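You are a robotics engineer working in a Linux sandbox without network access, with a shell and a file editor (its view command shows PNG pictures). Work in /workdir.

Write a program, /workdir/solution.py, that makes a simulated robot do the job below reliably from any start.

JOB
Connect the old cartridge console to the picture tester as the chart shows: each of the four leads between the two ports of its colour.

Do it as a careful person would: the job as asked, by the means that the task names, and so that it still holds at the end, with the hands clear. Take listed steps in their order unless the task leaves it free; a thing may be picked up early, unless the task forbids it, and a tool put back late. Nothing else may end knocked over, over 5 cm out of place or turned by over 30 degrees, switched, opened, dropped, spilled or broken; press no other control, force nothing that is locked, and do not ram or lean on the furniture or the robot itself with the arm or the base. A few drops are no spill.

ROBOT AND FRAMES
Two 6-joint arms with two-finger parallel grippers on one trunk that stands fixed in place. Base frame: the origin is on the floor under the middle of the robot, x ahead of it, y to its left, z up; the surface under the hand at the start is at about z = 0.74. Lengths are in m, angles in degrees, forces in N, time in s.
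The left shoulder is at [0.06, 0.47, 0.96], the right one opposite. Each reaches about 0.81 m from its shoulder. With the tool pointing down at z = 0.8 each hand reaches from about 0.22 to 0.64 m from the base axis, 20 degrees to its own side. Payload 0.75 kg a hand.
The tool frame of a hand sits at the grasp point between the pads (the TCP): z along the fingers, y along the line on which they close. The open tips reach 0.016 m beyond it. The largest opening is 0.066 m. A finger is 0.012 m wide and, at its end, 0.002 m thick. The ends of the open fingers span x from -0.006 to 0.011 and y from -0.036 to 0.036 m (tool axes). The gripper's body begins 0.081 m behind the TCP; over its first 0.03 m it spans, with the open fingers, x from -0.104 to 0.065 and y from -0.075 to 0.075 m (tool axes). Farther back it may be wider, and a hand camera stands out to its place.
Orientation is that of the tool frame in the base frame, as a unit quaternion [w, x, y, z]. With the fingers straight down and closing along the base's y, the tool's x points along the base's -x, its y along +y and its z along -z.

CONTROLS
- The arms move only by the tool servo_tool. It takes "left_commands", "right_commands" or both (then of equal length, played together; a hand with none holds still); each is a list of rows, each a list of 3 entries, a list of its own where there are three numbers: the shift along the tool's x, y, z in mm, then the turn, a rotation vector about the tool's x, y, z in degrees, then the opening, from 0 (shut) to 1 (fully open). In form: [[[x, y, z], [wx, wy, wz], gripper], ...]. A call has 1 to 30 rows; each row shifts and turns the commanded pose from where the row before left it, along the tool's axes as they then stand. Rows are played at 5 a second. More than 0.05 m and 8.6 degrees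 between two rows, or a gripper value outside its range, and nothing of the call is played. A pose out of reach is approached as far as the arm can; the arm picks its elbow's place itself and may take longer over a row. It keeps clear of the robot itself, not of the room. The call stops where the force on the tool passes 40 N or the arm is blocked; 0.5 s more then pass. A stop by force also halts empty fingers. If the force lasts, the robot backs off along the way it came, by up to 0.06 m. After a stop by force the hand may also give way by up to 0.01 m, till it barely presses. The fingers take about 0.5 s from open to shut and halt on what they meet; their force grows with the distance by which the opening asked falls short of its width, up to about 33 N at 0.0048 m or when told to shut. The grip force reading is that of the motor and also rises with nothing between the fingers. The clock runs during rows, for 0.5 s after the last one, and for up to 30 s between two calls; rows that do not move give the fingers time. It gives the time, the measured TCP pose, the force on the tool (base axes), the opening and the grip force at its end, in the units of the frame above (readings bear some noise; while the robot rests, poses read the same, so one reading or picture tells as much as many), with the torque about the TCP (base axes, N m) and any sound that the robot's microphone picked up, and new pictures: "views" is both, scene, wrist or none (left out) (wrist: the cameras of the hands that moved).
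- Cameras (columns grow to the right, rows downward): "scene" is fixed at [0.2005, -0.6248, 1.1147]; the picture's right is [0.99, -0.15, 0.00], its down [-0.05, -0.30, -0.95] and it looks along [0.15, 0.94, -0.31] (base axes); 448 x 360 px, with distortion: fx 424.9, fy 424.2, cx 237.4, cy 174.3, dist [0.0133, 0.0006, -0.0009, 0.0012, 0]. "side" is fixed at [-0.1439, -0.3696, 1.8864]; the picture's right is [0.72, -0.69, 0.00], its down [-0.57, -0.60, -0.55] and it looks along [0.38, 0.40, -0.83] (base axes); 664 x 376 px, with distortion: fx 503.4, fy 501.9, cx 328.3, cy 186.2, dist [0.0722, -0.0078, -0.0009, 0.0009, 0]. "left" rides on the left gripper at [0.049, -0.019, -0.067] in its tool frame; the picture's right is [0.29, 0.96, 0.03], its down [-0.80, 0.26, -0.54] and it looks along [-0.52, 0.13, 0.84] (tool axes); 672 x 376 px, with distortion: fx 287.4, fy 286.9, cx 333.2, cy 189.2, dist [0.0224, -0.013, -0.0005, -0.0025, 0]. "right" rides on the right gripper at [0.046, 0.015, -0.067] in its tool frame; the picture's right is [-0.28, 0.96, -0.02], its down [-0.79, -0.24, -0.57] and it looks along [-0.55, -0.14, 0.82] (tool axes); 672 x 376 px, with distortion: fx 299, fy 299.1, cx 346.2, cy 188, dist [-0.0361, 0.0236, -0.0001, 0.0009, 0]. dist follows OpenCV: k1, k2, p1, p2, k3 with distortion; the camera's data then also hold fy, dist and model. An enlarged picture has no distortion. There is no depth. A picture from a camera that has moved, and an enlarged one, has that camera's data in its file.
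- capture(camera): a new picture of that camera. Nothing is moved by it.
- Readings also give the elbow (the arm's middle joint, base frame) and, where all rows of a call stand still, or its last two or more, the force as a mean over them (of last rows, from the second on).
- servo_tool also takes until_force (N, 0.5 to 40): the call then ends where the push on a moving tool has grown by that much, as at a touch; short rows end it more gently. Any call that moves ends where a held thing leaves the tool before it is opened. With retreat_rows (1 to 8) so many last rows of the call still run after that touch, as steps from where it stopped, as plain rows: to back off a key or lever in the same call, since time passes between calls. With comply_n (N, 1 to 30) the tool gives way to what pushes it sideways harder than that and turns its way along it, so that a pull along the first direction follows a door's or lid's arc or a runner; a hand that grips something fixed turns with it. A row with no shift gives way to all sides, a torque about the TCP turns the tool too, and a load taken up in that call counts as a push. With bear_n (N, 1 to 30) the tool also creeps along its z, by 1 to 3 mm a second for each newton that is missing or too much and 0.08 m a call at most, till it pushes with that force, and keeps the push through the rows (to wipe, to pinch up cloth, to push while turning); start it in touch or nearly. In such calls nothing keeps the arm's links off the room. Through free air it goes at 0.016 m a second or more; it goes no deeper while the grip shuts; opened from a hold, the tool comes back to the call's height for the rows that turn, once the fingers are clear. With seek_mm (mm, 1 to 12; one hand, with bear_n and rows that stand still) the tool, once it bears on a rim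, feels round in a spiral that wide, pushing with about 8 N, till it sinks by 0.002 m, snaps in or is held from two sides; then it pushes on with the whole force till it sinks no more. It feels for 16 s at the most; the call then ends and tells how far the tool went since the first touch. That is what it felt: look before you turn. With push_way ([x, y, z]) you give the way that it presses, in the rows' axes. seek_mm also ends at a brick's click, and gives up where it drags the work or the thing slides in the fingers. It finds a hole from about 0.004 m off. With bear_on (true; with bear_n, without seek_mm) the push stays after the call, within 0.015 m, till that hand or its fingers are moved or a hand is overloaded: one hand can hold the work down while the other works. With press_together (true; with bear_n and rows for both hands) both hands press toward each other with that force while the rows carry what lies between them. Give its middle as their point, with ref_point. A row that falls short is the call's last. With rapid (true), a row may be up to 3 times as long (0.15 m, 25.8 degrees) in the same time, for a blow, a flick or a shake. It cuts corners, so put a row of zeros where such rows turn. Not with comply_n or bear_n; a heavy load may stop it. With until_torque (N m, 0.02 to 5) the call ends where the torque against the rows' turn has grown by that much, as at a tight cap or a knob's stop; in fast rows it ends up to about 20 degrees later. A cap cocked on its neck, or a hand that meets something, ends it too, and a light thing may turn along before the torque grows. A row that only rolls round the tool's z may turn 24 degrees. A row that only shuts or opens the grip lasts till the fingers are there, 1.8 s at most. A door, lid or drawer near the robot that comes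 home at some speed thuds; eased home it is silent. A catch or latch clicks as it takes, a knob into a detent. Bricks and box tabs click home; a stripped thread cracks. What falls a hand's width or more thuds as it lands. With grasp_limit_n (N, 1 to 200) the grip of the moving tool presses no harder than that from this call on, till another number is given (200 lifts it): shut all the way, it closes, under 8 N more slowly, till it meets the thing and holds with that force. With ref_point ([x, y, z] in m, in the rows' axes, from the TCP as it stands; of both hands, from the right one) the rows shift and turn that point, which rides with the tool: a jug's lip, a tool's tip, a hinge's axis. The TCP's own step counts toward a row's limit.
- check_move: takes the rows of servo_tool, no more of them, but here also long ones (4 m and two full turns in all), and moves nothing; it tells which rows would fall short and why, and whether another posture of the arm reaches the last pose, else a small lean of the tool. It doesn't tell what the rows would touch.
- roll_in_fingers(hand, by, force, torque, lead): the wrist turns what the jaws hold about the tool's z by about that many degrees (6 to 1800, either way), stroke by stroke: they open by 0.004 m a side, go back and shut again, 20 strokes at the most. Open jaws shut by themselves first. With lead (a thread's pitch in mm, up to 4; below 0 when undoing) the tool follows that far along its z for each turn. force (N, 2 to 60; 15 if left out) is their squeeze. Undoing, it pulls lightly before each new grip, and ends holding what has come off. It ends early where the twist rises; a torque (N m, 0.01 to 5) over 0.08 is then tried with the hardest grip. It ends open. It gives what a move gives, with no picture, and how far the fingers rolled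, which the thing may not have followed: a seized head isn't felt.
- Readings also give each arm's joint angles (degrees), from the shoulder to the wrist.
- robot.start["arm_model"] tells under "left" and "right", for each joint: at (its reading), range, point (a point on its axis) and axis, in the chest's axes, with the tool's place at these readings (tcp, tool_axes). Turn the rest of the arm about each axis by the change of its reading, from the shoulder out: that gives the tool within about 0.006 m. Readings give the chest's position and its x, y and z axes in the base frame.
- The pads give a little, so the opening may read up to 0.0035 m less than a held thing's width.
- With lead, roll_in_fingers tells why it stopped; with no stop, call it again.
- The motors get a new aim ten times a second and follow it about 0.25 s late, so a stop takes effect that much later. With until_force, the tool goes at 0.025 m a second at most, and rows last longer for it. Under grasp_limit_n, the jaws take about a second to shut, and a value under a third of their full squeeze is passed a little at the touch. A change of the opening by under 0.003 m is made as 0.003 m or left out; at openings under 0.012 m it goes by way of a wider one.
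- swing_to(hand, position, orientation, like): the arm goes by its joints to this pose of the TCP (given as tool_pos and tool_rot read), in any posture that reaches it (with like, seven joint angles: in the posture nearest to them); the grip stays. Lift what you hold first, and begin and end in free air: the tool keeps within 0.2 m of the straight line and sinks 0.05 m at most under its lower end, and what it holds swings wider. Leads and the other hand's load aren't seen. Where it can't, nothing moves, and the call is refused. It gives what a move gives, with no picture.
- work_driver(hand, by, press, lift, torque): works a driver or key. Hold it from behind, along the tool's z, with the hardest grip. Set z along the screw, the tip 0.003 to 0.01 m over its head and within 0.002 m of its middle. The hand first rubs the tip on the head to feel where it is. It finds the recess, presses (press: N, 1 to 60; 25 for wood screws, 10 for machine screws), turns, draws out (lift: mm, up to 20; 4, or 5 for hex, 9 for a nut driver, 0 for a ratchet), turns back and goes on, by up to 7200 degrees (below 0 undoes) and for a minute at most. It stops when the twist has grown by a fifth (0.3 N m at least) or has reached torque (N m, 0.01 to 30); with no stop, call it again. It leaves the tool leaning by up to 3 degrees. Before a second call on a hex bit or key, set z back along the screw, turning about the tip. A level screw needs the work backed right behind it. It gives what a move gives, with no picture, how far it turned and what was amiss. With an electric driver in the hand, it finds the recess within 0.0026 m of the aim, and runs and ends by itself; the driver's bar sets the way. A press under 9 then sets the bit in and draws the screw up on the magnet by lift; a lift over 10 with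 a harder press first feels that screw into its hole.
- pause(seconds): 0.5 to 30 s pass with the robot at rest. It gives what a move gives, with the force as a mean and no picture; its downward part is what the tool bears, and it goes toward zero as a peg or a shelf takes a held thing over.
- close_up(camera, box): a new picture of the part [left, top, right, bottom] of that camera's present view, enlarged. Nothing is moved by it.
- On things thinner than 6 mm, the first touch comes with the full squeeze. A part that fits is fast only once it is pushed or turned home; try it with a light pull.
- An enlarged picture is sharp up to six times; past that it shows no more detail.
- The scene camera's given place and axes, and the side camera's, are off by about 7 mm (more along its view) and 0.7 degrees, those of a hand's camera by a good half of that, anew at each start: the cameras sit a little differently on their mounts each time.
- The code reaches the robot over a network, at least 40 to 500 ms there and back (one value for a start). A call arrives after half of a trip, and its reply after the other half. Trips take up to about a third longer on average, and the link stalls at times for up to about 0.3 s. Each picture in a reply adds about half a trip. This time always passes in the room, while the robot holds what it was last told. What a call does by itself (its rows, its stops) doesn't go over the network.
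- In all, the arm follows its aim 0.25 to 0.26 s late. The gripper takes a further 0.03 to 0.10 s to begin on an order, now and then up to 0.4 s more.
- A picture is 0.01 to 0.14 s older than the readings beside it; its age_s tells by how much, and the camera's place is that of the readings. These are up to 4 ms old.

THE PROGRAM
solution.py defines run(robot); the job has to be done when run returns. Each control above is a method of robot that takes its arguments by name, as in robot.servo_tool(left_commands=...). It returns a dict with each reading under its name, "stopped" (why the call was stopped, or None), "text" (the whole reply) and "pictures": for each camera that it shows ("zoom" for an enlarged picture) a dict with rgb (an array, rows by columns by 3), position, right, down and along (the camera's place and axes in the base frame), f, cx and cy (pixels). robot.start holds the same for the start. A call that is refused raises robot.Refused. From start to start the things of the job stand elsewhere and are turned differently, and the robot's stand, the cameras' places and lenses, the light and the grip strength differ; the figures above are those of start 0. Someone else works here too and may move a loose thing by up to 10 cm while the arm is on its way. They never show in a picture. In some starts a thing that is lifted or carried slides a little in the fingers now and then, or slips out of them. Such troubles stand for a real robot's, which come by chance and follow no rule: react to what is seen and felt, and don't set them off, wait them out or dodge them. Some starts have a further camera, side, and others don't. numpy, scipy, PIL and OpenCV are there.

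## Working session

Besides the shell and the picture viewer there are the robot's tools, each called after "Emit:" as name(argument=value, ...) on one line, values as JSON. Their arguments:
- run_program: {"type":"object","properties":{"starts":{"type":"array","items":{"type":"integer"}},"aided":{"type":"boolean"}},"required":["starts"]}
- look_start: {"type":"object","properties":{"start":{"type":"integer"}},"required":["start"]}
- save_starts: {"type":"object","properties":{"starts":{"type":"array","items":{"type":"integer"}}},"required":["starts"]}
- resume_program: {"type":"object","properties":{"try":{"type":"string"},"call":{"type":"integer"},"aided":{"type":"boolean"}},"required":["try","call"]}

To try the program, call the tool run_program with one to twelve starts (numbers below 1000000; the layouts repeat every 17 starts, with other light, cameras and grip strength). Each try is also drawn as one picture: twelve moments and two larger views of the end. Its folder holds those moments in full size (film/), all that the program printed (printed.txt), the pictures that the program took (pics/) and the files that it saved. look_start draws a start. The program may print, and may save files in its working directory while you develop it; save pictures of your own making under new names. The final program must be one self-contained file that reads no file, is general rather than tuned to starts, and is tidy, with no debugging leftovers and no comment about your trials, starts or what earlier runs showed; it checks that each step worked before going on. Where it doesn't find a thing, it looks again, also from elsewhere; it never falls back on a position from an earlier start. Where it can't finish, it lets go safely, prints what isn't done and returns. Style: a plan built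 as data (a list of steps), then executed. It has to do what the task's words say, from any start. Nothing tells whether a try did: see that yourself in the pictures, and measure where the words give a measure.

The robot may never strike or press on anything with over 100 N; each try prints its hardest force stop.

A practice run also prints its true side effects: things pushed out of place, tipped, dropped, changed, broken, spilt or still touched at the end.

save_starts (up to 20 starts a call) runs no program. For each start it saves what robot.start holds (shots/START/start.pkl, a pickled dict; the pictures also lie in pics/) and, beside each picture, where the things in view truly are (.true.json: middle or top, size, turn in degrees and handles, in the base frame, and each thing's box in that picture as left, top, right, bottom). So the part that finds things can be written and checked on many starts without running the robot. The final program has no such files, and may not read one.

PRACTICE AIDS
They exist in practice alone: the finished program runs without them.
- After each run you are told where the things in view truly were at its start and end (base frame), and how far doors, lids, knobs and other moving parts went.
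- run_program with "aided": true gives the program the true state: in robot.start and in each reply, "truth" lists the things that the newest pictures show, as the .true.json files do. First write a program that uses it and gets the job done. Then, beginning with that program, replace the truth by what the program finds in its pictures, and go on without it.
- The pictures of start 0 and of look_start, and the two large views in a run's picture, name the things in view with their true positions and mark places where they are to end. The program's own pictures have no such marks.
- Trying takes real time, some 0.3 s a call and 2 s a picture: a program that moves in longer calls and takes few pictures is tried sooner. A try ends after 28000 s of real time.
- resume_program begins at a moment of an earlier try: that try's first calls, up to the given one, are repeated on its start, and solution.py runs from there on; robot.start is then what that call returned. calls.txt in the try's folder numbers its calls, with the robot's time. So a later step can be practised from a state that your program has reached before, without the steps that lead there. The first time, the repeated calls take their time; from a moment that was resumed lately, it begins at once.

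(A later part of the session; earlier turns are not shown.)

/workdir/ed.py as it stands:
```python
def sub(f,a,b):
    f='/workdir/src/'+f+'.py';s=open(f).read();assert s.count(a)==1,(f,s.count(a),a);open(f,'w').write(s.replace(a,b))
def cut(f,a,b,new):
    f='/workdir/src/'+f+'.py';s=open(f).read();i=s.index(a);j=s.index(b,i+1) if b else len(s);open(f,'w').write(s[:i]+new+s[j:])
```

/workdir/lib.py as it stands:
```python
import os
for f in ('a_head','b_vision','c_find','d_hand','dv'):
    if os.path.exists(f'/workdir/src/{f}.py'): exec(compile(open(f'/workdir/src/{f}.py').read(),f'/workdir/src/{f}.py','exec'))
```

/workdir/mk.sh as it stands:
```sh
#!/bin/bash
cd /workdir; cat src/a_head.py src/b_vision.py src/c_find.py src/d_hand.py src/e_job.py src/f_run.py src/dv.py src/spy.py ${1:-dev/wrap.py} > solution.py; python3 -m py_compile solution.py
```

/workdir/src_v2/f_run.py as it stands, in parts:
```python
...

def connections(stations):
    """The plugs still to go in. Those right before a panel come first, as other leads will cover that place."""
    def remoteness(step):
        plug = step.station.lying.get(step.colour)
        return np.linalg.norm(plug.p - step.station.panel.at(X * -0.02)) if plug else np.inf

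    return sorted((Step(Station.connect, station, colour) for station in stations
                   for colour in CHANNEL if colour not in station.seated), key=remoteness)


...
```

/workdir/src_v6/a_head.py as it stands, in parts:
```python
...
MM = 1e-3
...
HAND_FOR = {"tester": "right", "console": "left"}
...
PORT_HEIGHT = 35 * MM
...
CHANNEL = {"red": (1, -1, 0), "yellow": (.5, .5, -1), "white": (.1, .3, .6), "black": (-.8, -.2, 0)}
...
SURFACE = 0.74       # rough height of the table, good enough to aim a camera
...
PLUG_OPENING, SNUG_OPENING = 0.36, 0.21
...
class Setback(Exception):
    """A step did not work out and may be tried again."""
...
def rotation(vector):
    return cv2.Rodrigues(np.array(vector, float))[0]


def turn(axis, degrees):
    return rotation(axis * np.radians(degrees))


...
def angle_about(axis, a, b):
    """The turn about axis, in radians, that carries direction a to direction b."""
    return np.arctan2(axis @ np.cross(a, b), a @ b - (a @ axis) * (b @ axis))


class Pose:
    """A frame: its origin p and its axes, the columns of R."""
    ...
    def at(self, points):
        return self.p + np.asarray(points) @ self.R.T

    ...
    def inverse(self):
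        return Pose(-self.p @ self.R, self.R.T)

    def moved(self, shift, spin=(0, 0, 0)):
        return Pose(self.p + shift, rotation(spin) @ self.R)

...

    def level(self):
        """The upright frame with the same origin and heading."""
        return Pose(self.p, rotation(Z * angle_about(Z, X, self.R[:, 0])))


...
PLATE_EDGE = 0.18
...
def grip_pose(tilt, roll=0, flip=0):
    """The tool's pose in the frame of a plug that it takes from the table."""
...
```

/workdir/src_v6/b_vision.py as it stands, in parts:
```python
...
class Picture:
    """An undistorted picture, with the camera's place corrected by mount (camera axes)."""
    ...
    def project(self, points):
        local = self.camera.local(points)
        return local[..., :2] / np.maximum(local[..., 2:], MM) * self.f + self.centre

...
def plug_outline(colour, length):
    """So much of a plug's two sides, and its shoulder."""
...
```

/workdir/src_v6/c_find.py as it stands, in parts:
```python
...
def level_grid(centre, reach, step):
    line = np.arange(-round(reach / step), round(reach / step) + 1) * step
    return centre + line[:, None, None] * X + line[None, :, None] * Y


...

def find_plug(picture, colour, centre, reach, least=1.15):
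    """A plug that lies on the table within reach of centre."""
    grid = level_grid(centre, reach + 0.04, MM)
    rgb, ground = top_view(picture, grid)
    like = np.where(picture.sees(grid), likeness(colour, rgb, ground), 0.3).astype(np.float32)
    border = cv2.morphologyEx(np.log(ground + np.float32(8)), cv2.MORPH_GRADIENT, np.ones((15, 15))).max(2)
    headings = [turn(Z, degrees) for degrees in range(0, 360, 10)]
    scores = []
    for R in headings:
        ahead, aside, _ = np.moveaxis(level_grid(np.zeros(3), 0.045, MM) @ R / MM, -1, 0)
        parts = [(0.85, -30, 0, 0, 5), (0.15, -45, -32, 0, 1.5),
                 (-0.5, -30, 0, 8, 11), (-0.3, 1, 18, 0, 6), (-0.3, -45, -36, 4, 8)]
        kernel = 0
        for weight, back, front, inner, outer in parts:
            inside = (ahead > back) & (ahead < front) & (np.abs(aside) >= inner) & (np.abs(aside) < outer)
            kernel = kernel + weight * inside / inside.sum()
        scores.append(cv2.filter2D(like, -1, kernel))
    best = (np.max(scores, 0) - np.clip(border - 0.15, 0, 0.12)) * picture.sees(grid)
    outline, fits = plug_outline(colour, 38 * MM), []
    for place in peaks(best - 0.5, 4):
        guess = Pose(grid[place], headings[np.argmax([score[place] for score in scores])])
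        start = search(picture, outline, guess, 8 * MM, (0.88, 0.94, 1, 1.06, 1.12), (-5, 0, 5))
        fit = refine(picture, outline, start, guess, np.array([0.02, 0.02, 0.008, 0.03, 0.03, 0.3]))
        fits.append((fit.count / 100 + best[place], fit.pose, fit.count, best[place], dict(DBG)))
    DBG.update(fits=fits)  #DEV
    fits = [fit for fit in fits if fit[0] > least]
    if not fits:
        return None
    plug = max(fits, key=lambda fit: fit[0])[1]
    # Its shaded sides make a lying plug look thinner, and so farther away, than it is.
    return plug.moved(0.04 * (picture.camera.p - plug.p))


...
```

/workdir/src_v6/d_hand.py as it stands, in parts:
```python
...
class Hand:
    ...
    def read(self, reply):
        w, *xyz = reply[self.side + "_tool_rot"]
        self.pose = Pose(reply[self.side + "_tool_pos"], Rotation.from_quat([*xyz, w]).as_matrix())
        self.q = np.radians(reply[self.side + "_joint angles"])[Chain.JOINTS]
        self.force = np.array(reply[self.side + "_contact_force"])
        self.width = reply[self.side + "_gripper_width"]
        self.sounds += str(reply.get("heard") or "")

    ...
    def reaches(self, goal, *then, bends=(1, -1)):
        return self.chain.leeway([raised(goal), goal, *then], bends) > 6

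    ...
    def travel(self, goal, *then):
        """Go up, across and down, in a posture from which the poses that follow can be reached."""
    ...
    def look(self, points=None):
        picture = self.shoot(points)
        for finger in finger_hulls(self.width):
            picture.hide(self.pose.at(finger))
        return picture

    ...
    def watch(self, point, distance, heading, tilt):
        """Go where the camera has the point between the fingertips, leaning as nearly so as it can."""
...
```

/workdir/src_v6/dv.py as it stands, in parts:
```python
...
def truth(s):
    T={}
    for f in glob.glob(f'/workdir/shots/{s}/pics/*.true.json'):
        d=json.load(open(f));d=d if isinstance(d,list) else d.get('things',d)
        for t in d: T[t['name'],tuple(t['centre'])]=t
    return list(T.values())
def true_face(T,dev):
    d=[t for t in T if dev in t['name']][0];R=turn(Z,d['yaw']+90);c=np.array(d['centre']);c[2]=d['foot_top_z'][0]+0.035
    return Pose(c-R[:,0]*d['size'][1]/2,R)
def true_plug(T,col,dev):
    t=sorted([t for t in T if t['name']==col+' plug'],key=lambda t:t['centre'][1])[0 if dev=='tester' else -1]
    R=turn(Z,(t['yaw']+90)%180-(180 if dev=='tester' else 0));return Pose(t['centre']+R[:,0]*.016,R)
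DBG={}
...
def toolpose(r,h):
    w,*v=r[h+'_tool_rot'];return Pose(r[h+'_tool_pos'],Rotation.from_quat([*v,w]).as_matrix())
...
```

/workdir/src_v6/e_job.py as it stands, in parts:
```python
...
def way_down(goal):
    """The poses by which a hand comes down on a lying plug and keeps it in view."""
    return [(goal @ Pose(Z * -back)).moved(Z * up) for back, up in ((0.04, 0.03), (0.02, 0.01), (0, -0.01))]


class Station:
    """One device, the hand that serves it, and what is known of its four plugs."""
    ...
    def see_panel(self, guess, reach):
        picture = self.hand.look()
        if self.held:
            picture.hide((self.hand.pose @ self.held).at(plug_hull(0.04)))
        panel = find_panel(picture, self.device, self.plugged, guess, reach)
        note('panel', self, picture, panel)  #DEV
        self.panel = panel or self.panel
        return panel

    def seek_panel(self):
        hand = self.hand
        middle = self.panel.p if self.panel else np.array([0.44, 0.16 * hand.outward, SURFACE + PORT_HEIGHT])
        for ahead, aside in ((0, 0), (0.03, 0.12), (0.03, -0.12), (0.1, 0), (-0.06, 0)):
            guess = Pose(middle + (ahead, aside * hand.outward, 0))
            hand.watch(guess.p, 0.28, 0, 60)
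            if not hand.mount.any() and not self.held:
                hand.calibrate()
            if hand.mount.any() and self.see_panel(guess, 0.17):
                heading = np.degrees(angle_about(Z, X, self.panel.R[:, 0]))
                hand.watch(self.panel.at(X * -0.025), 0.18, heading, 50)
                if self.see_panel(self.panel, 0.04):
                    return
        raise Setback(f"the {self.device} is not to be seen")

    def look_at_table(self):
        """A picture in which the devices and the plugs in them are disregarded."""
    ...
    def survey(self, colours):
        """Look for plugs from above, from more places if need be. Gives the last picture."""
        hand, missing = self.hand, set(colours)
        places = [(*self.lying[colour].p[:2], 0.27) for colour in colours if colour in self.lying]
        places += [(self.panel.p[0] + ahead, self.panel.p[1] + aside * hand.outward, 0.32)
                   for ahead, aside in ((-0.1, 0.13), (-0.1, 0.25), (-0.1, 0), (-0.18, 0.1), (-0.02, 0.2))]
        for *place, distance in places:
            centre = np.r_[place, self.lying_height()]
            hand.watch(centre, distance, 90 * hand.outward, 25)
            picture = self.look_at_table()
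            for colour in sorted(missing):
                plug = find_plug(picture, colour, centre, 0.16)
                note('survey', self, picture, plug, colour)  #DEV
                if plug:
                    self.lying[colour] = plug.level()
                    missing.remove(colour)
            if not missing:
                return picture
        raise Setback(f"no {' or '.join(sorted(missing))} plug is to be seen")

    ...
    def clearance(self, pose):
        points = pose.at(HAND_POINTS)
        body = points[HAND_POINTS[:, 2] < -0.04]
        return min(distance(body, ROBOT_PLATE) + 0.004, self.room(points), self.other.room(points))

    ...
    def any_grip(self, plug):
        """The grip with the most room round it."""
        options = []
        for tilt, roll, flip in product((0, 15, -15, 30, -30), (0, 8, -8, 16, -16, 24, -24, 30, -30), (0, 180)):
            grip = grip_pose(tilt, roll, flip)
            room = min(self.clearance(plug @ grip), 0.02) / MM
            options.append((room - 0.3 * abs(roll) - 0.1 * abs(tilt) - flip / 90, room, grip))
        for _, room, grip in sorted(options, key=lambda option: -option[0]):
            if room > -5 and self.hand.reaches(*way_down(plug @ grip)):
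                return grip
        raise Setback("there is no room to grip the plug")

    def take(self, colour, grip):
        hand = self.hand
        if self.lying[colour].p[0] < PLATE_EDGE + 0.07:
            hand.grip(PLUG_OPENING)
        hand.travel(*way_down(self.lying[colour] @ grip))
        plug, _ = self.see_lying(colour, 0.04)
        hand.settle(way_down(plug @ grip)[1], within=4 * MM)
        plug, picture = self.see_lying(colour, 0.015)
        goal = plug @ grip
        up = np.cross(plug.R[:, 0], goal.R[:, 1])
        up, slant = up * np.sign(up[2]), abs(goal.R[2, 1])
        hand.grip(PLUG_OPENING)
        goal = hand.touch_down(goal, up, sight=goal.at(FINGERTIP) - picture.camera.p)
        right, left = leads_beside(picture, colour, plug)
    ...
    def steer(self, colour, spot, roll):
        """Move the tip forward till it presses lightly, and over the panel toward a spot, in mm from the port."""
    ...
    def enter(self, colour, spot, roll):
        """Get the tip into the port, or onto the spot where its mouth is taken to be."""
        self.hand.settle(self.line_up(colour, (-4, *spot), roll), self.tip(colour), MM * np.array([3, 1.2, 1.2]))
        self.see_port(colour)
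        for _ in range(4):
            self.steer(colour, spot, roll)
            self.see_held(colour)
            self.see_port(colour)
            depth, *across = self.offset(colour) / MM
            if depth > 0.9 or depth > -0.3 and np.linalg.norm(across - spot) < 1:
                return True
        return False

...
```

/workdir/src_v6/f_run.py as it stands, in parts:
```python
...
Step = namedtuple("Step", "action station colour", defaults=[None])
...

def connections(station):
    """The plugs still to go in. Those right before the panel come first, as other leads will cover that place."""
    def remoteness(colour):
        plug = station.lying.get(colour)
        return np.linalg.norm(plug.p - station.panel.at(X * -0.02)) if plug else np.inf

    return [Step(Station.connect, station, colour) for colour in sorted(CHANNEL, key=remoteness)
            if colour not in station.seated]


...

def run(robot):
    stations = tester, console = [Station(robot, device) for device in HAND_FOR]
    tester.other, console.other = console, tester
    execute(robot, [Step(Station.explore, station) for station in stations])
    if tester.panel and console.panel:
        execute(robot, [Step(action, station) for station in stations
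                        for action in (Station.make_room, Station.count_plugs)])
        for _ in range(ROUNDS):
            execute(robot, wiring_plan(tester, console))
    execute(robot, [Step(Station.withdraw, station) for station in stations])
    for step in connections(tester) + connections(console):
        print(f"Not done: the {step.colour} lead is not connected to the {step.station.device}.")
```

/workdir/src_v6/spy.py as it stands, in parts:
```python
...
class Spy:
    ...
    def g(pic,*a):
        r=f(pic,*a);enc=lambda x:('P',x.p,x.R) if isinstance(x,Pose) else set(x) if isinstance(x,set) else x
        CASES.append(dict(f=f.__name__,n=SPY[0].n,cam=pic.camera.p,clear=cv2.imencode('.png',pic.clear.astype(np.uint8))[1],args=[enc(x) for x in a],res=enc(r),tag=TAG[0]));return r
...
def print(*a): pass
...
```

```bash
cd /workdir && cat > /tmp/e.py <<'E'
from ed import *
cut('e_job','''        middle = self.panel.p if self.panel else''','''            if not hand.mount.any() and not''','''        middle = self.panel or Pose((0.44, 0.16 * hand.outward, SURFACE + PORT_HEIGHT))
        for ahead, aside in ((0, 0), (0.03, 0.12), (0.03, -0.12), (0.1, 0), (-0.06, 0)):
            guess = middle.moved((ahead, aside * hand.outward, 0))
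            hand.watch(guess.p, 0.28, guess.heading(), 60)
''')
sub('e_job','''                heading = np.degrees(angle_about(Z, X, self.panel.R[:, 0]))
                hand.watch(self.panel.at(X * -0.025), 0.18, heading, 50)
''','''                hand.watch(self.panel.at(X * -0.025), 0.18, self.panel.heading(), 50)
''')
sub('a_head','''    def level(self):
        """The upright frame with the same origin and heading."""
        return Pose(self.p, rotation(Z * angle_about(Z, X, self.R[:, 0])))
''','''    def heading(self):
        return np.degrees(angle_about(Z, X, self.R[:, 0]))

    def level(self):
        return Pose(self.p, turn(Z, self.heading()))
''')
sub('e_job','''        picture = self.look_at_table()
        plug = find_plug(picture, colour, plug.p, reach, 1.05)
''','''        picture = self.hand.look()
        plug = find_plug(picture, colour, plug, reach, 40, 1.05)
''')
sub('e_job','find_plug(picture, colour, centre, 0.16)','find_plug(picture, colour, Pose(centre), 0.16)')
sub('c_find','''def find_plug(picture, colour, centre, reach, least=1.15):
    """A plug that lies on the table within reach of centre."""
    grid = level_grid(centre, reach + 0.04, MM)
''','''def find_plug(picture, colour, expected, reach, swerve=180, least=1.15):
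    """A plug that lies on the table within reach of the expected pose, and turned from it by swerve at most."""
    grid = level_grid(expected.p, reach + 0.04, MM)
''')
sub('c_find','[turn(Z, degrees) for degrees in range(0, 360, 10)]\n    scores','[turn(Z, expected.heading() + degrees) for degrees in range(-swerve, swerve + 1, 10)]\n    scores')
cut('c_find','''        fits.append((fit.count / 100''','''    # Its shaded sides make''','''        fits.append((fit.count / 100 + best[place], fit.pose))
        DBG['fits'].append((*fits[-1], fit.count, best[place], {k: DBG[k] for k in ('xy', 'good', 'visible')}))  #DEV
    score, plug = max(fits, key=lambda fit: fit[0], default=(0, None))
    if score < least:
        return None
''')
sub('c_find','''    outline, fits = plug_outline(colour, 38 * MM), []
''','''    outline, fits = plug_outline(colour, 38 * MM), []
    DBG['fits'] = []  #DEV
''')
cut('e_job','''        options = []
        for tilt, roll, flip''','''        raise Setback("there is no room to grip''','''        options = []
        for tilt, roll, flip in product((0, 15, -15, 30, -30), np.linspace(-36, 36, 11), (0, 180)):
            grip = grip_pose(tilt, roll, flip)
            room = min(self.clearance(plug @ grip), 0.02) / MM
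            options.append((room - 0.3 * abs(roll) - 0.1 * abs(tilt) - flip / 60, grip))
        for _, grip in sorted(options, key=lambda option: -option[0]):
            if self.clearance(plug @ grip) > -0.015 and self.hand.reaches(*way_down(plug @ grip)):
                return grip
''')
sub('e_job','''        if self.lying[colour].p[0] < PLATE_EDGE + 0.07:
            hand.grip(PLUG_OPENING)
        hand.travel(*way_down(self.lying[colour] @ grip))
''','''        if plug.p[0] < PLATE_EDGE + 0.07 or self.room(plug.at([X * -0.02])) < 0.035:
            hand.grip(PLUG_OPENING)
        hand.travel(*way_down(plug @ grip))
''')
sub('e_job','''    def take(self, colour, grip):
        hand = self.hand
''','''    def take(self, colour, grip):
        hand, plug = self.hand, self.lying[colour]
''')
sub('e_job','''        for _ in range(4):
            self.steer(colour, spot, roll)''','''        for least in (-0.3, -0.7, -1.1, -1.5):
            self.steer(colour, spot, roll)''')
sub('e_job','depth > 0.9 or depth > -0.3 and','depth > 0.9 or depth > least and')
cut('f_run','def connections(station):','def run(robot):','''def urgency(step):
    """Orders the plugs. First come those that a tug on their lead could draw into a corner; then, for each
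    device, those right before its panel, as other leads will cover that place."""
    station, plug = step.station, step.station.lying.get(step.colour)
    if not plug:
        return (np.inf,)
    room = min(station.room(plug.at([X * 0, X * -0.05, X * -0.1])), plug.p[0] - PLATE_EDGE, 0.03)
    return room, station.device, np.linalg.norm(plug.p - station.panel.at(X * -0.02))


def connections(stations):
    return [Step(Station.connect, station, colour) for station in stations for colour in CHANNEL
            if colour not in station.seated]


def wiring_plan(stations):
    plan = sorted(connections(stations), key=urgency)
    return plan and plan + [Step(Station.inspect, station) for station in stations]


''')
sub('f_run','wiring_plan(tester, console))','wiring_plan(stations))')
sub('f_run','connections(tester) + connections(console):','connections(stations):')
E
PYTHONPATH=/workdir python3 /tmp/e.py && ./mk.sh; for s in 36 40 42 45 46 48 49 50 64 77; do echo -n "$s: "; awk '/^==/{t=$2" "$3} / down /{d=$0} / lay /{sub(/.*toolz/,"",d); printf "%s %s; ", substr(t,1,1) substr(t,index(t," ")+1,1), d}' runs/057_start$s/out.txt; echo; done
```

```text
36: cw [0 -0]  room34; tb [0 -0]  room22; 
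40: cw [-30 -0]  room14; cy [0 -0]  room20; tw [0 16]  room30; 
42: ty [0 -0]  room31; ty [0 -0]  room17; tw [-15 -0]  room37; 
45: cw [0 -0]  room54; tw [-30 -0]  room29; ty [0 -0]  room51; 
46: cr [0 30]  room45; tw [0 -0]  room35; ty [0 -0]  room43; cw [0 -16]  room-2; 
48: cw [-15 -0]  room27; tw [-30 -0]  room34; ty [-30 -0]  room46; 
49: cw [-30 -0]  room16; ty [-15 -0]  room33; 
50: cw [-15 -0]  room28; cr [0 30]  room32; tw [0 16]  room23; 
64: cw [0 -0]  room50; tw [-30 7]  room10; tr [0 -16]  room12; 
77: cw [0 -24]  room17; cr [0 16]  room22; tw [0 -0]  room34; 
```

```bash
cd /workdir && cat > t38.py <<'E'
exec(open('lib.py').read())
for d in sorted(glob.glob('runs/'+sys.argv[1]+'*')):
    D=pickle.load(open(d+'/log.pkl','rb'));o=[]
    for h in ('left','right'):
        P=Picture(D['start']['pictures'][h],np.zeros(3));T=toolpose(D['start'],h);c=T.inverse()@P.camera
        o.append('%s tip%d cam%s pitch%.0f'%(h[0],P.project(T.at([.006,0,.016]))[1],(c.p*1000).round().astype(int),np.degrees(np.arcsin(-c.R[0,2]))))
    r=[]
    for n,t,ms in D['marks']:
        if t.endswith('lying') and ms: r.append((int(ms[0]['xy'][:,1].min()),t[0]+t.split()[1][0],n))
    print(d[-2:],*o,sorted(r)[:3])
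E
python3 t38.py 057
```

```text
36 l tip162 cam[ 46 -16 -68] pitch31 r tip112 cam[ 45   8 -67] pitch36 [(10, 'tb', 514), (38, 'ty', 600), (44, 'tw', 446)]
40 l tip121 cam[ 48  -8 -68] pitch37 r tip137 cam[ 48  19 -73] pitch34 [(13, 'cw', 100), (27, 'cy', 203), (42, 'tw', 407)]
42 l tip115 cam[ 48 -17 -71] pitch39 r tip130 cam[ 54  19 -72] pitch40 [(13, 'tw', 590), (17, 'ty', 374), (23, 'ty', 404)]
45 l tip153 cam[ 50 -17 -71] pitch33 r tip153 cam[ 50  19 -68] pitch33 [(58, 'cw', 228), (69, 'cw', 261), (74, 'cw', 230)]
46 l tip151 cam[ 51 -11 -73] pitch33 r tip123 cam[ 46  17 -70] pitch35 [(5, 'ty', 602), (9, 'tw', 335), (32, 'ty', 604)]
48 l tip155 cam[ 49 -20 -74] pitch30 r tip157 cam[ 51  19 -70] pitch33 [(41, 'ty', 459), (52, 'tw', 346), (53, 'cw', 38)]
49 l tip133 cam[ 48 -18 -71] pitch37 r tip175 cam[ 56   8 -71] pitch31 [(54, 'cw', 69), (61, 'cy', 145), (64, 'cw', 36)]
50 l tip156 cam[ 53 -14 -73] pitch35 r tip177 cam[ 56  10 -69] pitch31 [(49, 'cw', 101), (55, 'cw', 135), (63, 'cw', 104)]
64 l tip130 cam[ 50 -15 -72] pitch37 r tip150 cam[ 55   8 -71] pitch37 [(32, 'cw', 199), (58, 'tr', 600), (60, 'cw', 202)]
77 l tip133 cam[ 54 -22 -71] pitch40 r tip157 cam[ 55  14 -68] pitch35 [(-1, 'cw', 63), (15, 'cr', 288), (39, 'cw', 67)]
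```

```bash
cd /workdir && cat > /tmp/e.py <<'E'
from ed import *
sub('e_job','''    return [(goal @ Pose(Z * -back)).moved(Z * up) for back, up in ((0.04, 0.03), (0.02, 0.01), (0, -0.01))]
''','''    stages = (0.05, 0.015), (0.02, 0.01), (0, -0.01)
    return [(goal @ Pose((0.3 * X - Z) * back)).moved(Z * up) for back, up in stages]
''')
E
PYTHONPATH=/workdir python3 /tmp/e.py && ./mk.sh && cat > t39.py <<'E'
exec(open('lib.py').read())
for f in ('e_job','f_run'): exec(''.join(l for l in open(f'src/{f}.py') if '#DEV' not in l))
class R: pass
for k in range(17):
    r=R();r.start=pickle.load(open(f'shots/{k}/start.pkl','rb'));T=truth(k)
    S=[Station(r,d) for d in HAND_FOR];S[0].other,S[1].other=S[1],S[0]
    for s in S:
        s.panel=true_face(T,s.device)
        for c in CHANNEL: s.lying[c]=true_plug(T,c,s.device)
    o=[]
    for st in wiring_plan(S)[:8]:
        u=urgency(st);t=st.station.device[0]+st.colour[0]
        if u[0]<.03:
            p=st.station.lying[st.colour];g=st.station.any_grip(p)
            t+='(%.0f g%s%s r%.0f)'%(u[0]*1000,np.degrees(np.arcsin(g.R[:2,2])).round().astype(int),'F' if g.R[0,0]<0 else '',st.station.clearance(p@g)*1000)
        o.append(t)
    print(k,*o)
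E
python3 t39.py
```

```text
0 cw(15 g[0 0] r23) cb(29 g[0 0] r45) cy cr tw tb ty tr
1 cw(13 g[0 0] r42) cb cy cr tw ty tr tb
2 cy cb cw cr tr tw tb ty
3 tw(30 g[-30   0] r25) cy cw cb cr tb ty tr
4 cw cy cr cb tb tw tr ty
5 cb cw cy cr tw ty tr tb
6 cb cw cy cr tw ty tr tb
7 tw(20 g[-15   0] r35) cy(21 g[0 0] r40) cb cw cr ty tr tb
8 cw cr cy cb ty tb tw tr
9 tr(8 g[  0 -36] r9) cw cy cb cr ty tb tw
10 cw cy cb cr tr ty tw tb
11 cy cr cb cw tw ty tb tr
12 cw(9 g[-15   0] r34) tw(25 g[0 0] r25) cy cr cb tb tr ty
13 cy cr cw cb tw tb ty tr
14 cw cy cr cb tw ty tb tr
15 tw(8 g[0 0] r24) cw cy cb cr ty tb tr
16 cw(24 g[0 0] r19) cb cy cr tw ty tr tb
```

Emit:
run_program(starts=[94,66,63,53,51,35,37,38,41,67])

```text
start 94: the program ran to its end; ended at 972 s after 748 calls; force stops 0; side effects: none; picture: runs/058_start94/film.png
truly, at the start (base frame, m): red lead middle [0.222, -0.048, 0.733]; red plug middle [0.254, 0.234, 0.736], turned -6.0 degrees; red plug middle [0.19, -0.33, 0.736], turned -6.0 degrees; black lead middle [0.275, -0.036, 0.733]; black plug middle [0.302, 0.247, 0.736], turned -5.0 degrees; black plug middle [0.248, -0.319, 0.736], turned -6.0 degrees; yellow lead middle [0.307, -0.032, 0.733]; yellow plug middle [0.334, 0.251, 0.736], turned -5.0 degrees; yellow plug middle [0.282, -0.315, 0.736], turned -5.0 degrees; white lead middle [0.368, -0.094, 0.733]; white plug middle [0.386, 0.189, 0.736], turned -4.0 degrees; white plug middle [0.351, -0.377, 0.736], turned -4.0 degrees; picture tester middle [0.434, -0.165, 0.773], turned -95.0 degrees; old cartridge console middle [0.467, 0.111, 0.777], turned -95.0 degrees; wiring chart middle [0.643, -0.063, 0.867], turned -95.0 degrees
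truly, at the end (base frame, m): red lead middle [0.314, -0.066, 0.742]; red plug middle [0.39, 0.055, 0.766], turned 83.0 degrees; red plug middle [0.398, -0.137, 0.766], turned 87.0 degrees; black lead middle [0.305, -0.024, 0.745]; black plug middle [0.407, 0.192, 0.766], turned -91.0 degrees; black plug middle [0.393, -0.24, 0.766], turned 87.0 degrees; yellow lead middle [0.292, -0.028, 0.741]; yellow plug middle [0.4, 0.134, 0.766], turned -93.0 degrees; yellow plug middle [0.395, -0.183, 0.766], turned 87.0 degrees; white lead middle [0.334, -0.066, 0.744]; white plug middle [0.395, 0.094, 0.766], turned -95.0 degrees; white plug middle [0.399, -0.099, 0.767], turned -90.0 degrees; light switch rocker middle [0.696, -0.51, 1.183], turned to 7.0 degrees (shut -7.0, open 7.0); picture tester middle [0.464, -0.172, 0.773], turned -93.0 degrees
truly, parts that move: light switch rocker turns from -7 (shut) to 7 (open) degrees: 7 at the start, 7 to 7 on the way, 7 at the end

start 66: the program ran to its end; ended at 915 s after 742 calls; force stops 0; side effects: none; picture: runs/058_start66/film.png
truly, at the start (base frame, m): red lead middle [0.273, 0.042, 0.736]; red plug middle [0.273, 0.325, 0.739], turned 0.0 degrees; red plug middle [0.272, -0.241, 0.739], turned 0.0 degrees; black lead middle [0.316, 0.024, 0.736]; black plug middle [0.308, 0.308, 0.739], turned 2.0 degrees; black plug middle [0.325, -0.26, 0.739], turned 2.0 degrees; yellow lead middle [0.355, 0.037, 0.736]; yellow plug middle [0.349, 0.32, 0.739], turned 1.0 degrees; yellow plug middle [0.361, -0.246, 0.739], turned 1.0 degrees; white lead middle [0.422, 0.042, 0.736]; white plug middle [0.391, 0.323, 0.739], turned 6.0 degrees; white plug middle [0.453, -0.24, 0.739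], turned 6.0 degrees; old cartridge console middle [0.486, 0.211, 0.779], turned -100.0 degrees; picture tester middle [0.497, -0.067, 0.775], turned -86.0 degrees; wiring chart middle [0.699, 0.057, 0.861], turned -87.0 degrees
truly, at the end (base frame, m): red lead middle [0.3, 0.049, 0.746]; red plug middle [0.406, 0.163, 0.768], turned -97.0 degrees; red plug middle [0.429, -0.041, 0.768], turned -86.0 degrees; black lead middle [0.354, 0.068, 0.746]; black plug middle [0.434, 0.294, 0.768], turned -97.0 degrees; black plug middle [0.436, -0.141, 0.768], turned 95.0 degrees; yellow lead middle [0.346, 0.046, 0.745]; yellow plug middle [0.421, 0.239, 0.769], turned -103.0 degrees; yellow plug middle [0.432, -0.085, 0.769], turned 94.0 degrees; white lead middle [0.332, 0.085, 0.749]; white plug middle [0.414, 0.201, 0.768], turned 78.0 degrees; white plug middle [0.426, -0.002, 0.768], turned 100.0 degrees; old cartridge console middle [0.484, 0.213, 0.779], turned -102.0 degrees

start 63: the program ran to its end; ended at 849 s after 666 calls; force stops 0; side effects: none; picture: runs/058_start63/film.png
truly, at the start (base frame, m): red lead middle [0.266, 0.069, 0.748]; red plug middle [0.246, 0.351, 0.751], turned 4.0 degrees; red plug middle [0.285, -0.214, 0.751], turned 4.0 degrees; black lead middle [0.299, 0.102, 0.748]; black plug middle [0.283, 0.385, 0.751], turned 3.0 degrees; black plug middle [0.315, -0.182, 0.751], turned 3.0 degrees; yellow lead middle [0.382, -0.013, 0.748]; yellow plug middle [0.343, 0.267, 0.751], turned 8.0 degrees; yellow plug middle [0.423, -0.293, 0.751], turned 8.0 degrees; white lead middle [0.428, 0.07, 0.748]; white plug middle [0.415, 0.353, 0.751], turned 0.0 degrees; white plug middle [0.442, -0.212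, 0.751], turned 3.0 degrees; old cartridge console middle [0.485, 0.204, 0.79], turned -81.0 degrees; picture tester middle [0.506, -0.038, 0.786], turned -86.0 degrees; wiring chart middle [0.691, 0.083, 0.889], turned -87.0 degrees
truly, at the end (base frame, m): red lead middle [0.319, 0.054, 0.762]; red plug middle [0.429, 0.139, 0.78], turned -85.0 degrees; red plug middle [0.437, -0.017, 0.781], turned 95.0 degrees; black lead middle [0.325, 0.079, 0.756]; black plug middle [0.413, 0.271, 0.779], turned -79.0 degrees; black plug middle [0.447, -0.115, 0.78], turned 96.0 degrees; yellow lead middle [0.373, 0.009, 0.759]; yellow plug middle [0.421, 0.214, 0.78], turned -83.0 degrees; yellow plug middle [0.441, -0.061, 0.782], turned 66.0 degrees; white lead middle [0.339, 0.067, 0.76]; white plug middle [0.425, 0.177, 0.779], turned 98.0 degrees; white plug middle [0.433, 0.022, 0.779], turned 105.0 degrees; old cartridge console middle [0.487, 0.211, 0.79], turned -83.0 degrees
truly, parts that move: light switch rocker turns from -7 (shut) to 7 (open) degrees: 7 at the start, 7 to 7 on the way, 7 at the end

start 53: the program ran to its end; ended at 779 s after 644 calls; force stops 0; side effects: none; picture: runs/058_start53/film.png
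truly, at the start (base frame, m): red lead middle [0.332, -0.021, 0.741]; red plug middle [0.387, 0.256, 0.744], turned -11.0 degrees; red plug middle [0.277, -0.299, 0.744], turned -11.0 degrees; black lead middle [0.357, -0.147, 0.742]; black plug middle [0.358, 0.135, 0.745], turned -7.0 degrees; black plug middle [0.352, -0.428, 0.744], turned -1.0 degrees; yellow lead middle [0.354, -0.148, 0.741]; yellow plug middle [0.41, 0.13, 0.744], turned -11.0 degrees; yellow plug middle [0.3, -0.425, 0.744], turned -11.0 degrees; white lead middle [0.388, -0.083, 0.743]; white plug middle [0.438, 0.196, 0.744], turned -12.0 degrees; white plug middle [0.324, -0.357, 0.744], turned 170.0 degrees; old cartridge console middle [0.523, 0.002, 0.784], turned -108.0 degrees; picture tester middle [0.498, -0.245, 0.78], turned -111.0 degrees; wiring chart middle [0.713, -0.116, 0.868], turned -95.0 degrees
truly, at the end (base frame, m): red lead middle [0.345, -0.049, 0.751]; red plug middle [0.437, -0.029, 0.774], turned -111.0 degrees; red plug middle [0.447, -0.194, 0.774], turned 67.0 degrees; black lead middle [0.376, -0.102, 0.752]; black plug middle [0.486, 0.096, 0.773], turned -107.0 degrees; black plug middle [0.412, -0.288, 0.774], turned 69.0 degrees; yellow lead middle [0.361, -0.137, 0.751]; yellow plug middle [0.465, 0.042, 0.773], turned -107.0 degrees; yellow plug middle [0.432, -0.236, 0.774], turned 68.0 degrees; white lead middle [0.389, -0.059, 0.761]; white plug middle [0.451, 0.007, 0.774], turned -111.0 degrees; white plug middle [0.46, -0.158, 0.774], turned -109.0 degrees; picture tester middle [0.498, -0.246, 0.78], turned -110.0 degrees

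start 51: the program ran to its end; ended at 963 s after 827 calls; force stops 0; side effects: none; picture: runs/058_start51/film.png
truly, at the start (base frame, m): red lead middle [0.257, 0.157, 0.742]; red plug middle [0.259, 0.441, 0.745], turned 0.0 degrees; red plug middle [0.255, -0.126, 0.745], turned 0.0 degrees; black lead middle [0.322, 0.216, 0.742]; black plug middle [0.345, 0.488, 0.745], turned 18.0 degrees; black plug middle [0.297, -0.063, 0.745], turned -6.0 degrees; yellow lead middle [0.331, 0.152, 0.743]; yellow plug middle [0.328, 0.435, 0.745], turned 0.0 degrees; yellow plug middle [0.334, -0.131, 0.745], turned 1.0 degrees; white lead middle [0.381, 0.189, 0.742]; white plug middle [0.391, 0.472, 0.745], turned -2.0 degrees; white plug middle [0.371, -0.095, 0.745], turned -2.0 degrees; picture tester middle [0.465, -0.009, 0.782], turned -83.0 degrees; old cartridge console middle [0.465, 0.316, 0.786], turned -82.0 degrees; wiring chart middle [0.663, 0.103, 0.881], turned -91.0 degrees
truly, at the end (base frame, m): red lead middle [0.279, 0.14, 0.753]; red plug middle [0.404, 0.244, 0.776], turned -86.0 degrees; red plug middle [0.395, 0.013, 0.776], turned 95.0 degrees; black lead middle [0.346, 0.146, 0.752]; black plug middle [0.39, 0.38, 0.775], turned -82.0 degrees; black plug middle [0.409, -0.088, 0.775], turned 99.0 degrees; yellow lead middle [0.325, 0.144, 0.751]; yellow plug middle [0.396, 0.322, 0.775], turned -83.0 degrees; yellow plug middle [0.4, -0.033, 0.776], turned -75.0 degrees; white lead middle [0.299, 0.164, 0.757]; white plug middle [0.4, 0.283, 0.775], turned -84.0 degrees; white plug middle [0.389, 0.051, 0.775], turned -81.0 degrees; old cartridge console middle [0.464, 0.318, 0.786], turned -84.0 degrees

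start 35: the program ran to its end; ended at 976 s after 782 calls; force stops 0; side effects: none; picture: runs/058_start35/film.png
truly, at the start (base frame, m): red lead middle [0.337, 0.176, 0.748]; red plug middle [0.361, 0.457, 0.75], turned -6.0 degrees; red plug middle [0.308, -0.104, 0.75], turned -5.0 degrees; black lead middle [0.334, 0.035, 0.748]; black plug middle [0.379, 0.313, 0.75], turned -19.0 degrees; black plug middle [0.307, -0.247, 0.75], turned -5.0 degrees; yellow lead middle [0.406, 0.172, 0.747]; yellow plug middle [0.425, 0.455, 0.75], turned -4.0 degrees; yellow plug middle [0.387, -0.111, 0.75], turned -4.0 degrees; white lead middle [0.454, 0.149, 0.747]; white plug middle [0.485, 0.431, 0.75], turned -6.0 degrees; white plug middle [0.424, -0.133, 0.75], turned -6.0 degrees; picture tester middle [0.535, -0.07, 0.786], turned -89.0 degrees; old cartridge console middle [0.546, 0.247, 0.791], turned -87.0 degrees; wiring chart middle [0.728, 0.091, 0.888], turned -92.0 degrees
truly, at the end (base frame, m): red lead middle [0.379, 0.13, 0.76]; red plug middle [0.478, 0.181, 0.78], turned -91.0 degrees; red plug middle [0.469, -0.037, 0.78], turned 93.0 degrees; black lead middle [0.389, 0.089, 0.758]; black plug middle [0.475, 0.318, 0.78], turned -82.0 degrees; black plug middle [0.47, -0.138, 0.78], turned 86.0 degrees; yellow lead middle [0.388, 0.13, 0.759]; yellow plug middle [0.475, 0.26, 0.781], turned -92.0 degrees; yellow plug middle [0.468, -0.082, 0.78], turned -91.0 degrees; white lead middle [0.374, 0.118, 0.759]; white plug middle [0.477, 0.22, 0.779], turned -84.0 degrees; white plug middle [0.47, 0.003, 0.78], turned -90.0 degrees; old cartridge console middle [0.544, 0.249, 0.791], turned -89.0 degrees
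truly, parts that move: light switch rocker turns from -7 (shut) to 7 (open) degrees: 7 at the start, 7 to 7 on the way, 7 at the end

start 37: the program ran to its end; ended at 1195 s after 892 calls; force stops 0; side effects: none; picture: runs/058_start37/film.png
truly, at the start (base frame, m): red lead middle [0.238, -0.036, 0.745]; red plug middle [0.256, 0.247, 0.748], turned -4.0 degrees; red plug middle [0.221, -0.318, 0.748], turned -4.0 degrees; black lead middle [0.288, -0.028, 0.745]; black plug middle [0.299, 0.255, 0.748], turned -2.0 degrees; black plug middle [0.278, -0.312, 0.748], turned -2.0 degrees; yellow lead middle [0.333, -0.107, 0.745]; yellow plug middle [0.312, 0.175, 0.748], turned 5.0 degrees; yellow plug middle [0.358, -0.389, 0.748], turned 4.0 degrees; white lead middle [0.371, -0.007, 0.745]; white plug middle [0.387, 0.272, 0.748], turned -6.0 degrees; white plug middle [0.33, -0.28, 0.748], turned -25.0 degrees; old cartridge console middle [0.458, 0.051, 0.787], turned -92.0 degrees; picture tester middle [0.445, -0.195, 0.783], turned -83.0 degrees; wiring chart middle [0.642, -0.02, 0.884], turned -93.0 degrees
truly, at the end (base frame, m): red lead middle [0.288, -0.086, 0.761]; red plug middle [0.383, 0.016, 0.776], turned 75.0 degrees; red plug middle [0.375, -0.179, 0.775], turned 104.0 degrees; black lead middle [0.314, -0.063, 0.753]; black plug middle [0.415, 0.144, 0.776], turned -99.0 degrees; black plug middle [0.392, -0.276, 0.777], turned 98.0 degrees; yellow lead middle [0.319, -0.114, 0.755]; yellow plug middle [0.401, 0.089, 0.776], turned -98.0 degrees; yellow plug middle [0.383, -0.223, 0.778], turned 87.0 degrees; white lead middle [0.349, -0.025, 0.76]; white plug middle [0.392, 0.052, 0.777], turned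 -117.0 degrees; white plug middle [0.368, -0.142, 0.776], turned 112.0 degrees; picture tester middle [0.445, -0.198, 0.783], turned -80.0 degrees; light switch rocker middle [0.722, -0.496, 1.195], turned to 7.0 degrees (shut -7.0, open 7.0)
truly, parts that move: light switch rocker turns from -7 (shut) to 7 (open) degrees: 7 at the start, 7 to 7 on the way, 7 at the end

start 38: the program ran to its end; ended at 736 s after 617 calls; force stops 0; side effects: none; picture: runs/058_start38/film.png
truly, at the start (base frame, m): red lead middle [0.297, 0.018, 0.739]; red plug middle [0.279, 0.301, 0.743], turned 3.0 degrees; red plug middle [0.313, -0.266, 0.743], turned 3.0 degrees; black lead middle [0.357, 0.082, 0.741]; black plug middle [0.349, 0.361, 0.743], turned 1.0 degrees; black plug middle [0.351, -0.195, 0.743], turned -1.0 degrees; yellow lead middle [0.352, -0.044, 0.74]; yellow plug middle [0.358, 0.237, 0.743], turned 2.0 degrees; yellow plug middle [0.339, -0.325, 0.743], turned 0.0 degrees; white lead middle [0.444, -0.012, 0.739]; white plug middle [0.411, 0.27, 0.743], turned 7.0 degrees; white plug middle [0.476, -0.294, 0.743], turned 7.0 degrees; old cartridge console middle [0.523, 0.175, 0.784], turned -89.0 degrees; picture tester middle [0.523, -0.087, 0.779], turned -77.0 degrees; wiring chart middle [0.711, 0.049, 0.88], turned -86.0 degrees
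truly, at the end (base frame, m): red lead middle [0.326, 0.011, 0.752]; red plug middle [0.453, 0.109, 0.773], turned -93.0 degrees; red plug middle [0.447, -0.074, 0.774], turned 97.0 degrees; black lead middle [0.372, 0.035, 0.753]; black plug middle [0.454, 0.248, 0.772], turned -87.0 degrees; black plug middle [0.473, -0.174, 0.773], turned 103.0 degrees; yellow lead middle [0.36, -0.015, 0.751]; yellow plug middle [0.453, 0.189, 0.773], turned -91.0 degrees; yellow plug middle [0.458, -0.119, 0.773], turned 102.0 degrees; white lead middle [0.372, -0.013, 0.753]; white plug middle [0.453, 0.149, 0.772], turned -107.0 degrees; white plug middle [0.437, -0.035, 0.772], turned 107.0 degrees; old cartridge console middle [0.522, 0.177, 0.784], turned -90.0 degrees

start 41: the program ran to its end; ended at 823 s after 714 calls; force stops 0; side effects: none; picture: runs/058_start41/film.png
truly, at the start (base frame, m): red lead middle [0.271, 0.061, 0.74]; red plug middle [0.259, 0.344, 0.743], turned 2.0 degrees; red plug middle [0.283, -0.221, 0.743], turned 2.0 degrees; black lead middle [0.37, -0.059, 0.74]; black plug middle [0.317, 0.218, 0.743], turned 11.0 degrees; black plug middle [0.422, -0.336, 0.743], turned 7.0 degrees; yellow lead middle [0.411, 0.067, 0.743]; yellow plug middle [0.444, 0.345, 0.743], turned 173.0 degrees; yellow plug middle [0.363, -0.209, 0.743], turned -9.0 degrees; white lead middle [0.401, 0.005, 0.74]; white plug middle [0.368, 0.285, 0.743], turned 8.0 degrees; white plug middle [0.444, -0.274, 0.743], turned 8.0 degrees; old cartridge console middle [0.51, 0.162, 0.783], turned -87.0 degrees; picture tester middle [0.498, -0.113, 0.778], turned -87.0 degrees; wiring chart middle [0.706, 0.009, 0.868], turned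 -87.0 degrees
truly, at the end (base frame, m): red lead middle [0.315, 0.036, 0.753]; red plug middle [0.439, 0.109, 0.773], turned -100.0 degrees; red plug middle [0.43, -0.095, 0.772], turned 97.0 degrees; black lead middle [0.38, 0.001, 0.749]; black plug middle [0.445, 0.242, 0.772], turned -88.0 degrees; black plug middle [0.442, -0.192, 0.773], turned 90.0 degrees; yellow lead middle [0.379, 0.048, 0.754]; yellow plug middle [0.442, 0.185, 0.772], turned 89.0 degrees; yellow plug middle [0.434, -0.139, 0.773], turned 98.0 degrees; white lead middle [0.363, -0.009, 0.751]; white plug middle [0.44, 0.148, 0.772], turned 91.0 degrees; white plug middle [0.424, -0.057, 0.772], turned 100.0 degrees; old cartridge console middle [0.507, 0.172, 0.783], turned -92.0 degrees

start 67: the program ran to its end; ended at 903 s after 692 calls; force stops 1, the hardest at 45 N; side effects: none; picture: runs/058_start67/film.png
truly, at the start (base frame, m): red lead middle [0.261, 0.017, 0.737]; red plug middle [0.237, 0.299, 0.74], turned 5.0 degrees; red plug middle [0.285, -0.265, 0.74], turned 5.0 degrees; black lead middle [0.305, -0.025, 0.737]; black plug middle [0.286, 0.258, 0.74], turned 4.0 degrees; black plug middle [0.324, -0.308, 0.74], turned 4.0 degrees; yellow lead middle [0.34, 0.015, 0.737]; yellow plug middle [0.317, 0.297, 0.74], turned 5.0 degrees; yellow plug middle [0.363, -0.267, 0.74], turned 5.0 degrees; white lead middle [0.393, 0.036, 0.737]; white plug middle [0.383, 0.319, 0.74], turned 2.0 degrees; white plug middle [0.403, -0.248, 0.74], turned 2.0 degrees; picture tester middle [0.489, -0.143, 0.776], turned -90.0 degrees; old cartridge console middle [0.469, 0.17, 0.78], turned -83.0 degrees; wiring chart middle [0.671, 0.037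, 0.872], turned -83.0 degrees
truly, at the end (base frame, m): red lead middle [0.309, -0.009, 0.751]; red plug middle [0.409, 0.102, 0.769], turned -85.0 degrees; red plug middle [0.422, -0.112, 0.77], turned 90.0 degrees; black lead middle [0.333, 0.002, 0.747]; black plug middle [0.398, 0.237, 0.769], turned -82.0 degrees; black plug middle [0.422, -0.213, 0.77], turned 86.0 degrees; yellow lead middle [0.328, 0.027, 0.746]; yellow plug middle [0.403, 0.18, 0.77], turned -88.0 degrees; yellow plug middle [0.422, -0.157, 0.77], turned -87.0 degrees; white lead middle [0.328, -0.005, 0.748]; white plug middle [0.405, 0.141, 0.769], turned -80.0 degrees; white plug middle [0.422, -0.073, 0.769], turned -94.0 degrees; old cartridge console middle [0.47, 0.174, 0.78], turned -85.0 degrees; picture tester middle [0.489, -0.143, 0.776], turned -90.0 degrees
```

```bash
cd /workdir; python3 rep.py 058 | cut -c1-900; python3 t32.py 058 | tail -1
```

```text
##### 058_start35
 cwhi #37 !! the plug is not where it was | cwhi aside p4 | cbla p5 | cyel T30 p4 | cred p2 | twhi aside T32 st24 p13x2 | tyel aside T31 p2 | tred p3 | tbla T29 st11 p3 | tins 4 | cins 4 | snaps 8 t=966 END cpu 195 
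##### 058_start37
 cexp nopanel | tred aside T41 p3 | cyel st16 p3x2 | cbla T30 st16 p7x2 | cwhi aside T41 p3 | cred st12 p2 | twhi aside T41 #547 ('the arm woul', 'short by 0.004') #552 !! the right arm cannot get there | twhi aside #691 None stopped in row 1 (right hand): the held thing left the tool; th #691 !! stopped in row 1 (right hand): the held thing left the tool; the commanded pose is now the measur p2 | tbla p5 | tyel aside p2 | tins 4 | cins 4 | snaps 8 t=1184 END cpu 234 
##### 058_start38
 twhi aside p3 | cwhi p4 | cyel p2 | cbla p3 | cred p3 | tbla p5 | tred p2 | tyel p1 | tins 4 | cins 4 | snaps 8 t=727 END cpu 163 
##### 058_start41
 twhi aside p2 | cbla T32 p8 | cwhi T30 p3 | cyel aside p3 | cred T32 p2 | tyel aside T42 p2 | tred p3 | tbla aside p5 | tins 4 | cins 4 | snaps 8 t=814 END cpu 162 
##### 058_start51
 cwhi aside p3 | cyel p4 | cbla aside p4 | cred p10 | twhi aside st15 p2 | tbla aside p3 | tyel aside p2 | tred st20 p3 | tins 4 | cins 4 | snaps 8 t=953 END cpu 176 
##### 058_start53
 cyel p2 | cbla p4 | cwhi aside T42 p6 | cred p3 | twhi p2 | tred p2 | tbla aside p3 | tyel st15 p1 | tins 4 | cins 4 | snaps 8 t=769 END cpu 170 
##### 058_start63
 twhi aside p2 | cwhi aside T44 p5 | cyel p2 | cbla p3 | cred aside p3 | tbla p5 | tred p3 | tyel aside p2 | tins 4 | cins 4 | snaps 8 t=840 END cpu 161 
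##### 058_start66
 twhi aside T40 p2 | cwhi aside aside p3 | cyel p2 | cbla p4 | cred p2 | tyel aside st12 p1 | tbla p3 | tred p3 | tins 4 | cins 4 | snaps 8 t=905 END cpu 162 
##### 058_start67
 cwhi #48 None stopped in row 1 (left hand): the force on the tool passed its l aside p3 | cbla p3 | cyel p3 | cred aside p2 | twhi aside st16 p3 | tyel p3 | tred T29 st15 p2 | tbla p3 | tins 4 | cins 4 | snaps 8 t=893 END cpu 154 
##### 058_start94
 tred aside p2 | cwhi aside T42 p3 | cyel st12 p3 | cbla p4 | cred aside p2 | tyel p4 | tbla p4 | twhi aside st19 p3x2 | tins 4 | cins 4 | snaps 8 t=960 END cpu 189 
058 84 ok 80 strokes 3.0875
```

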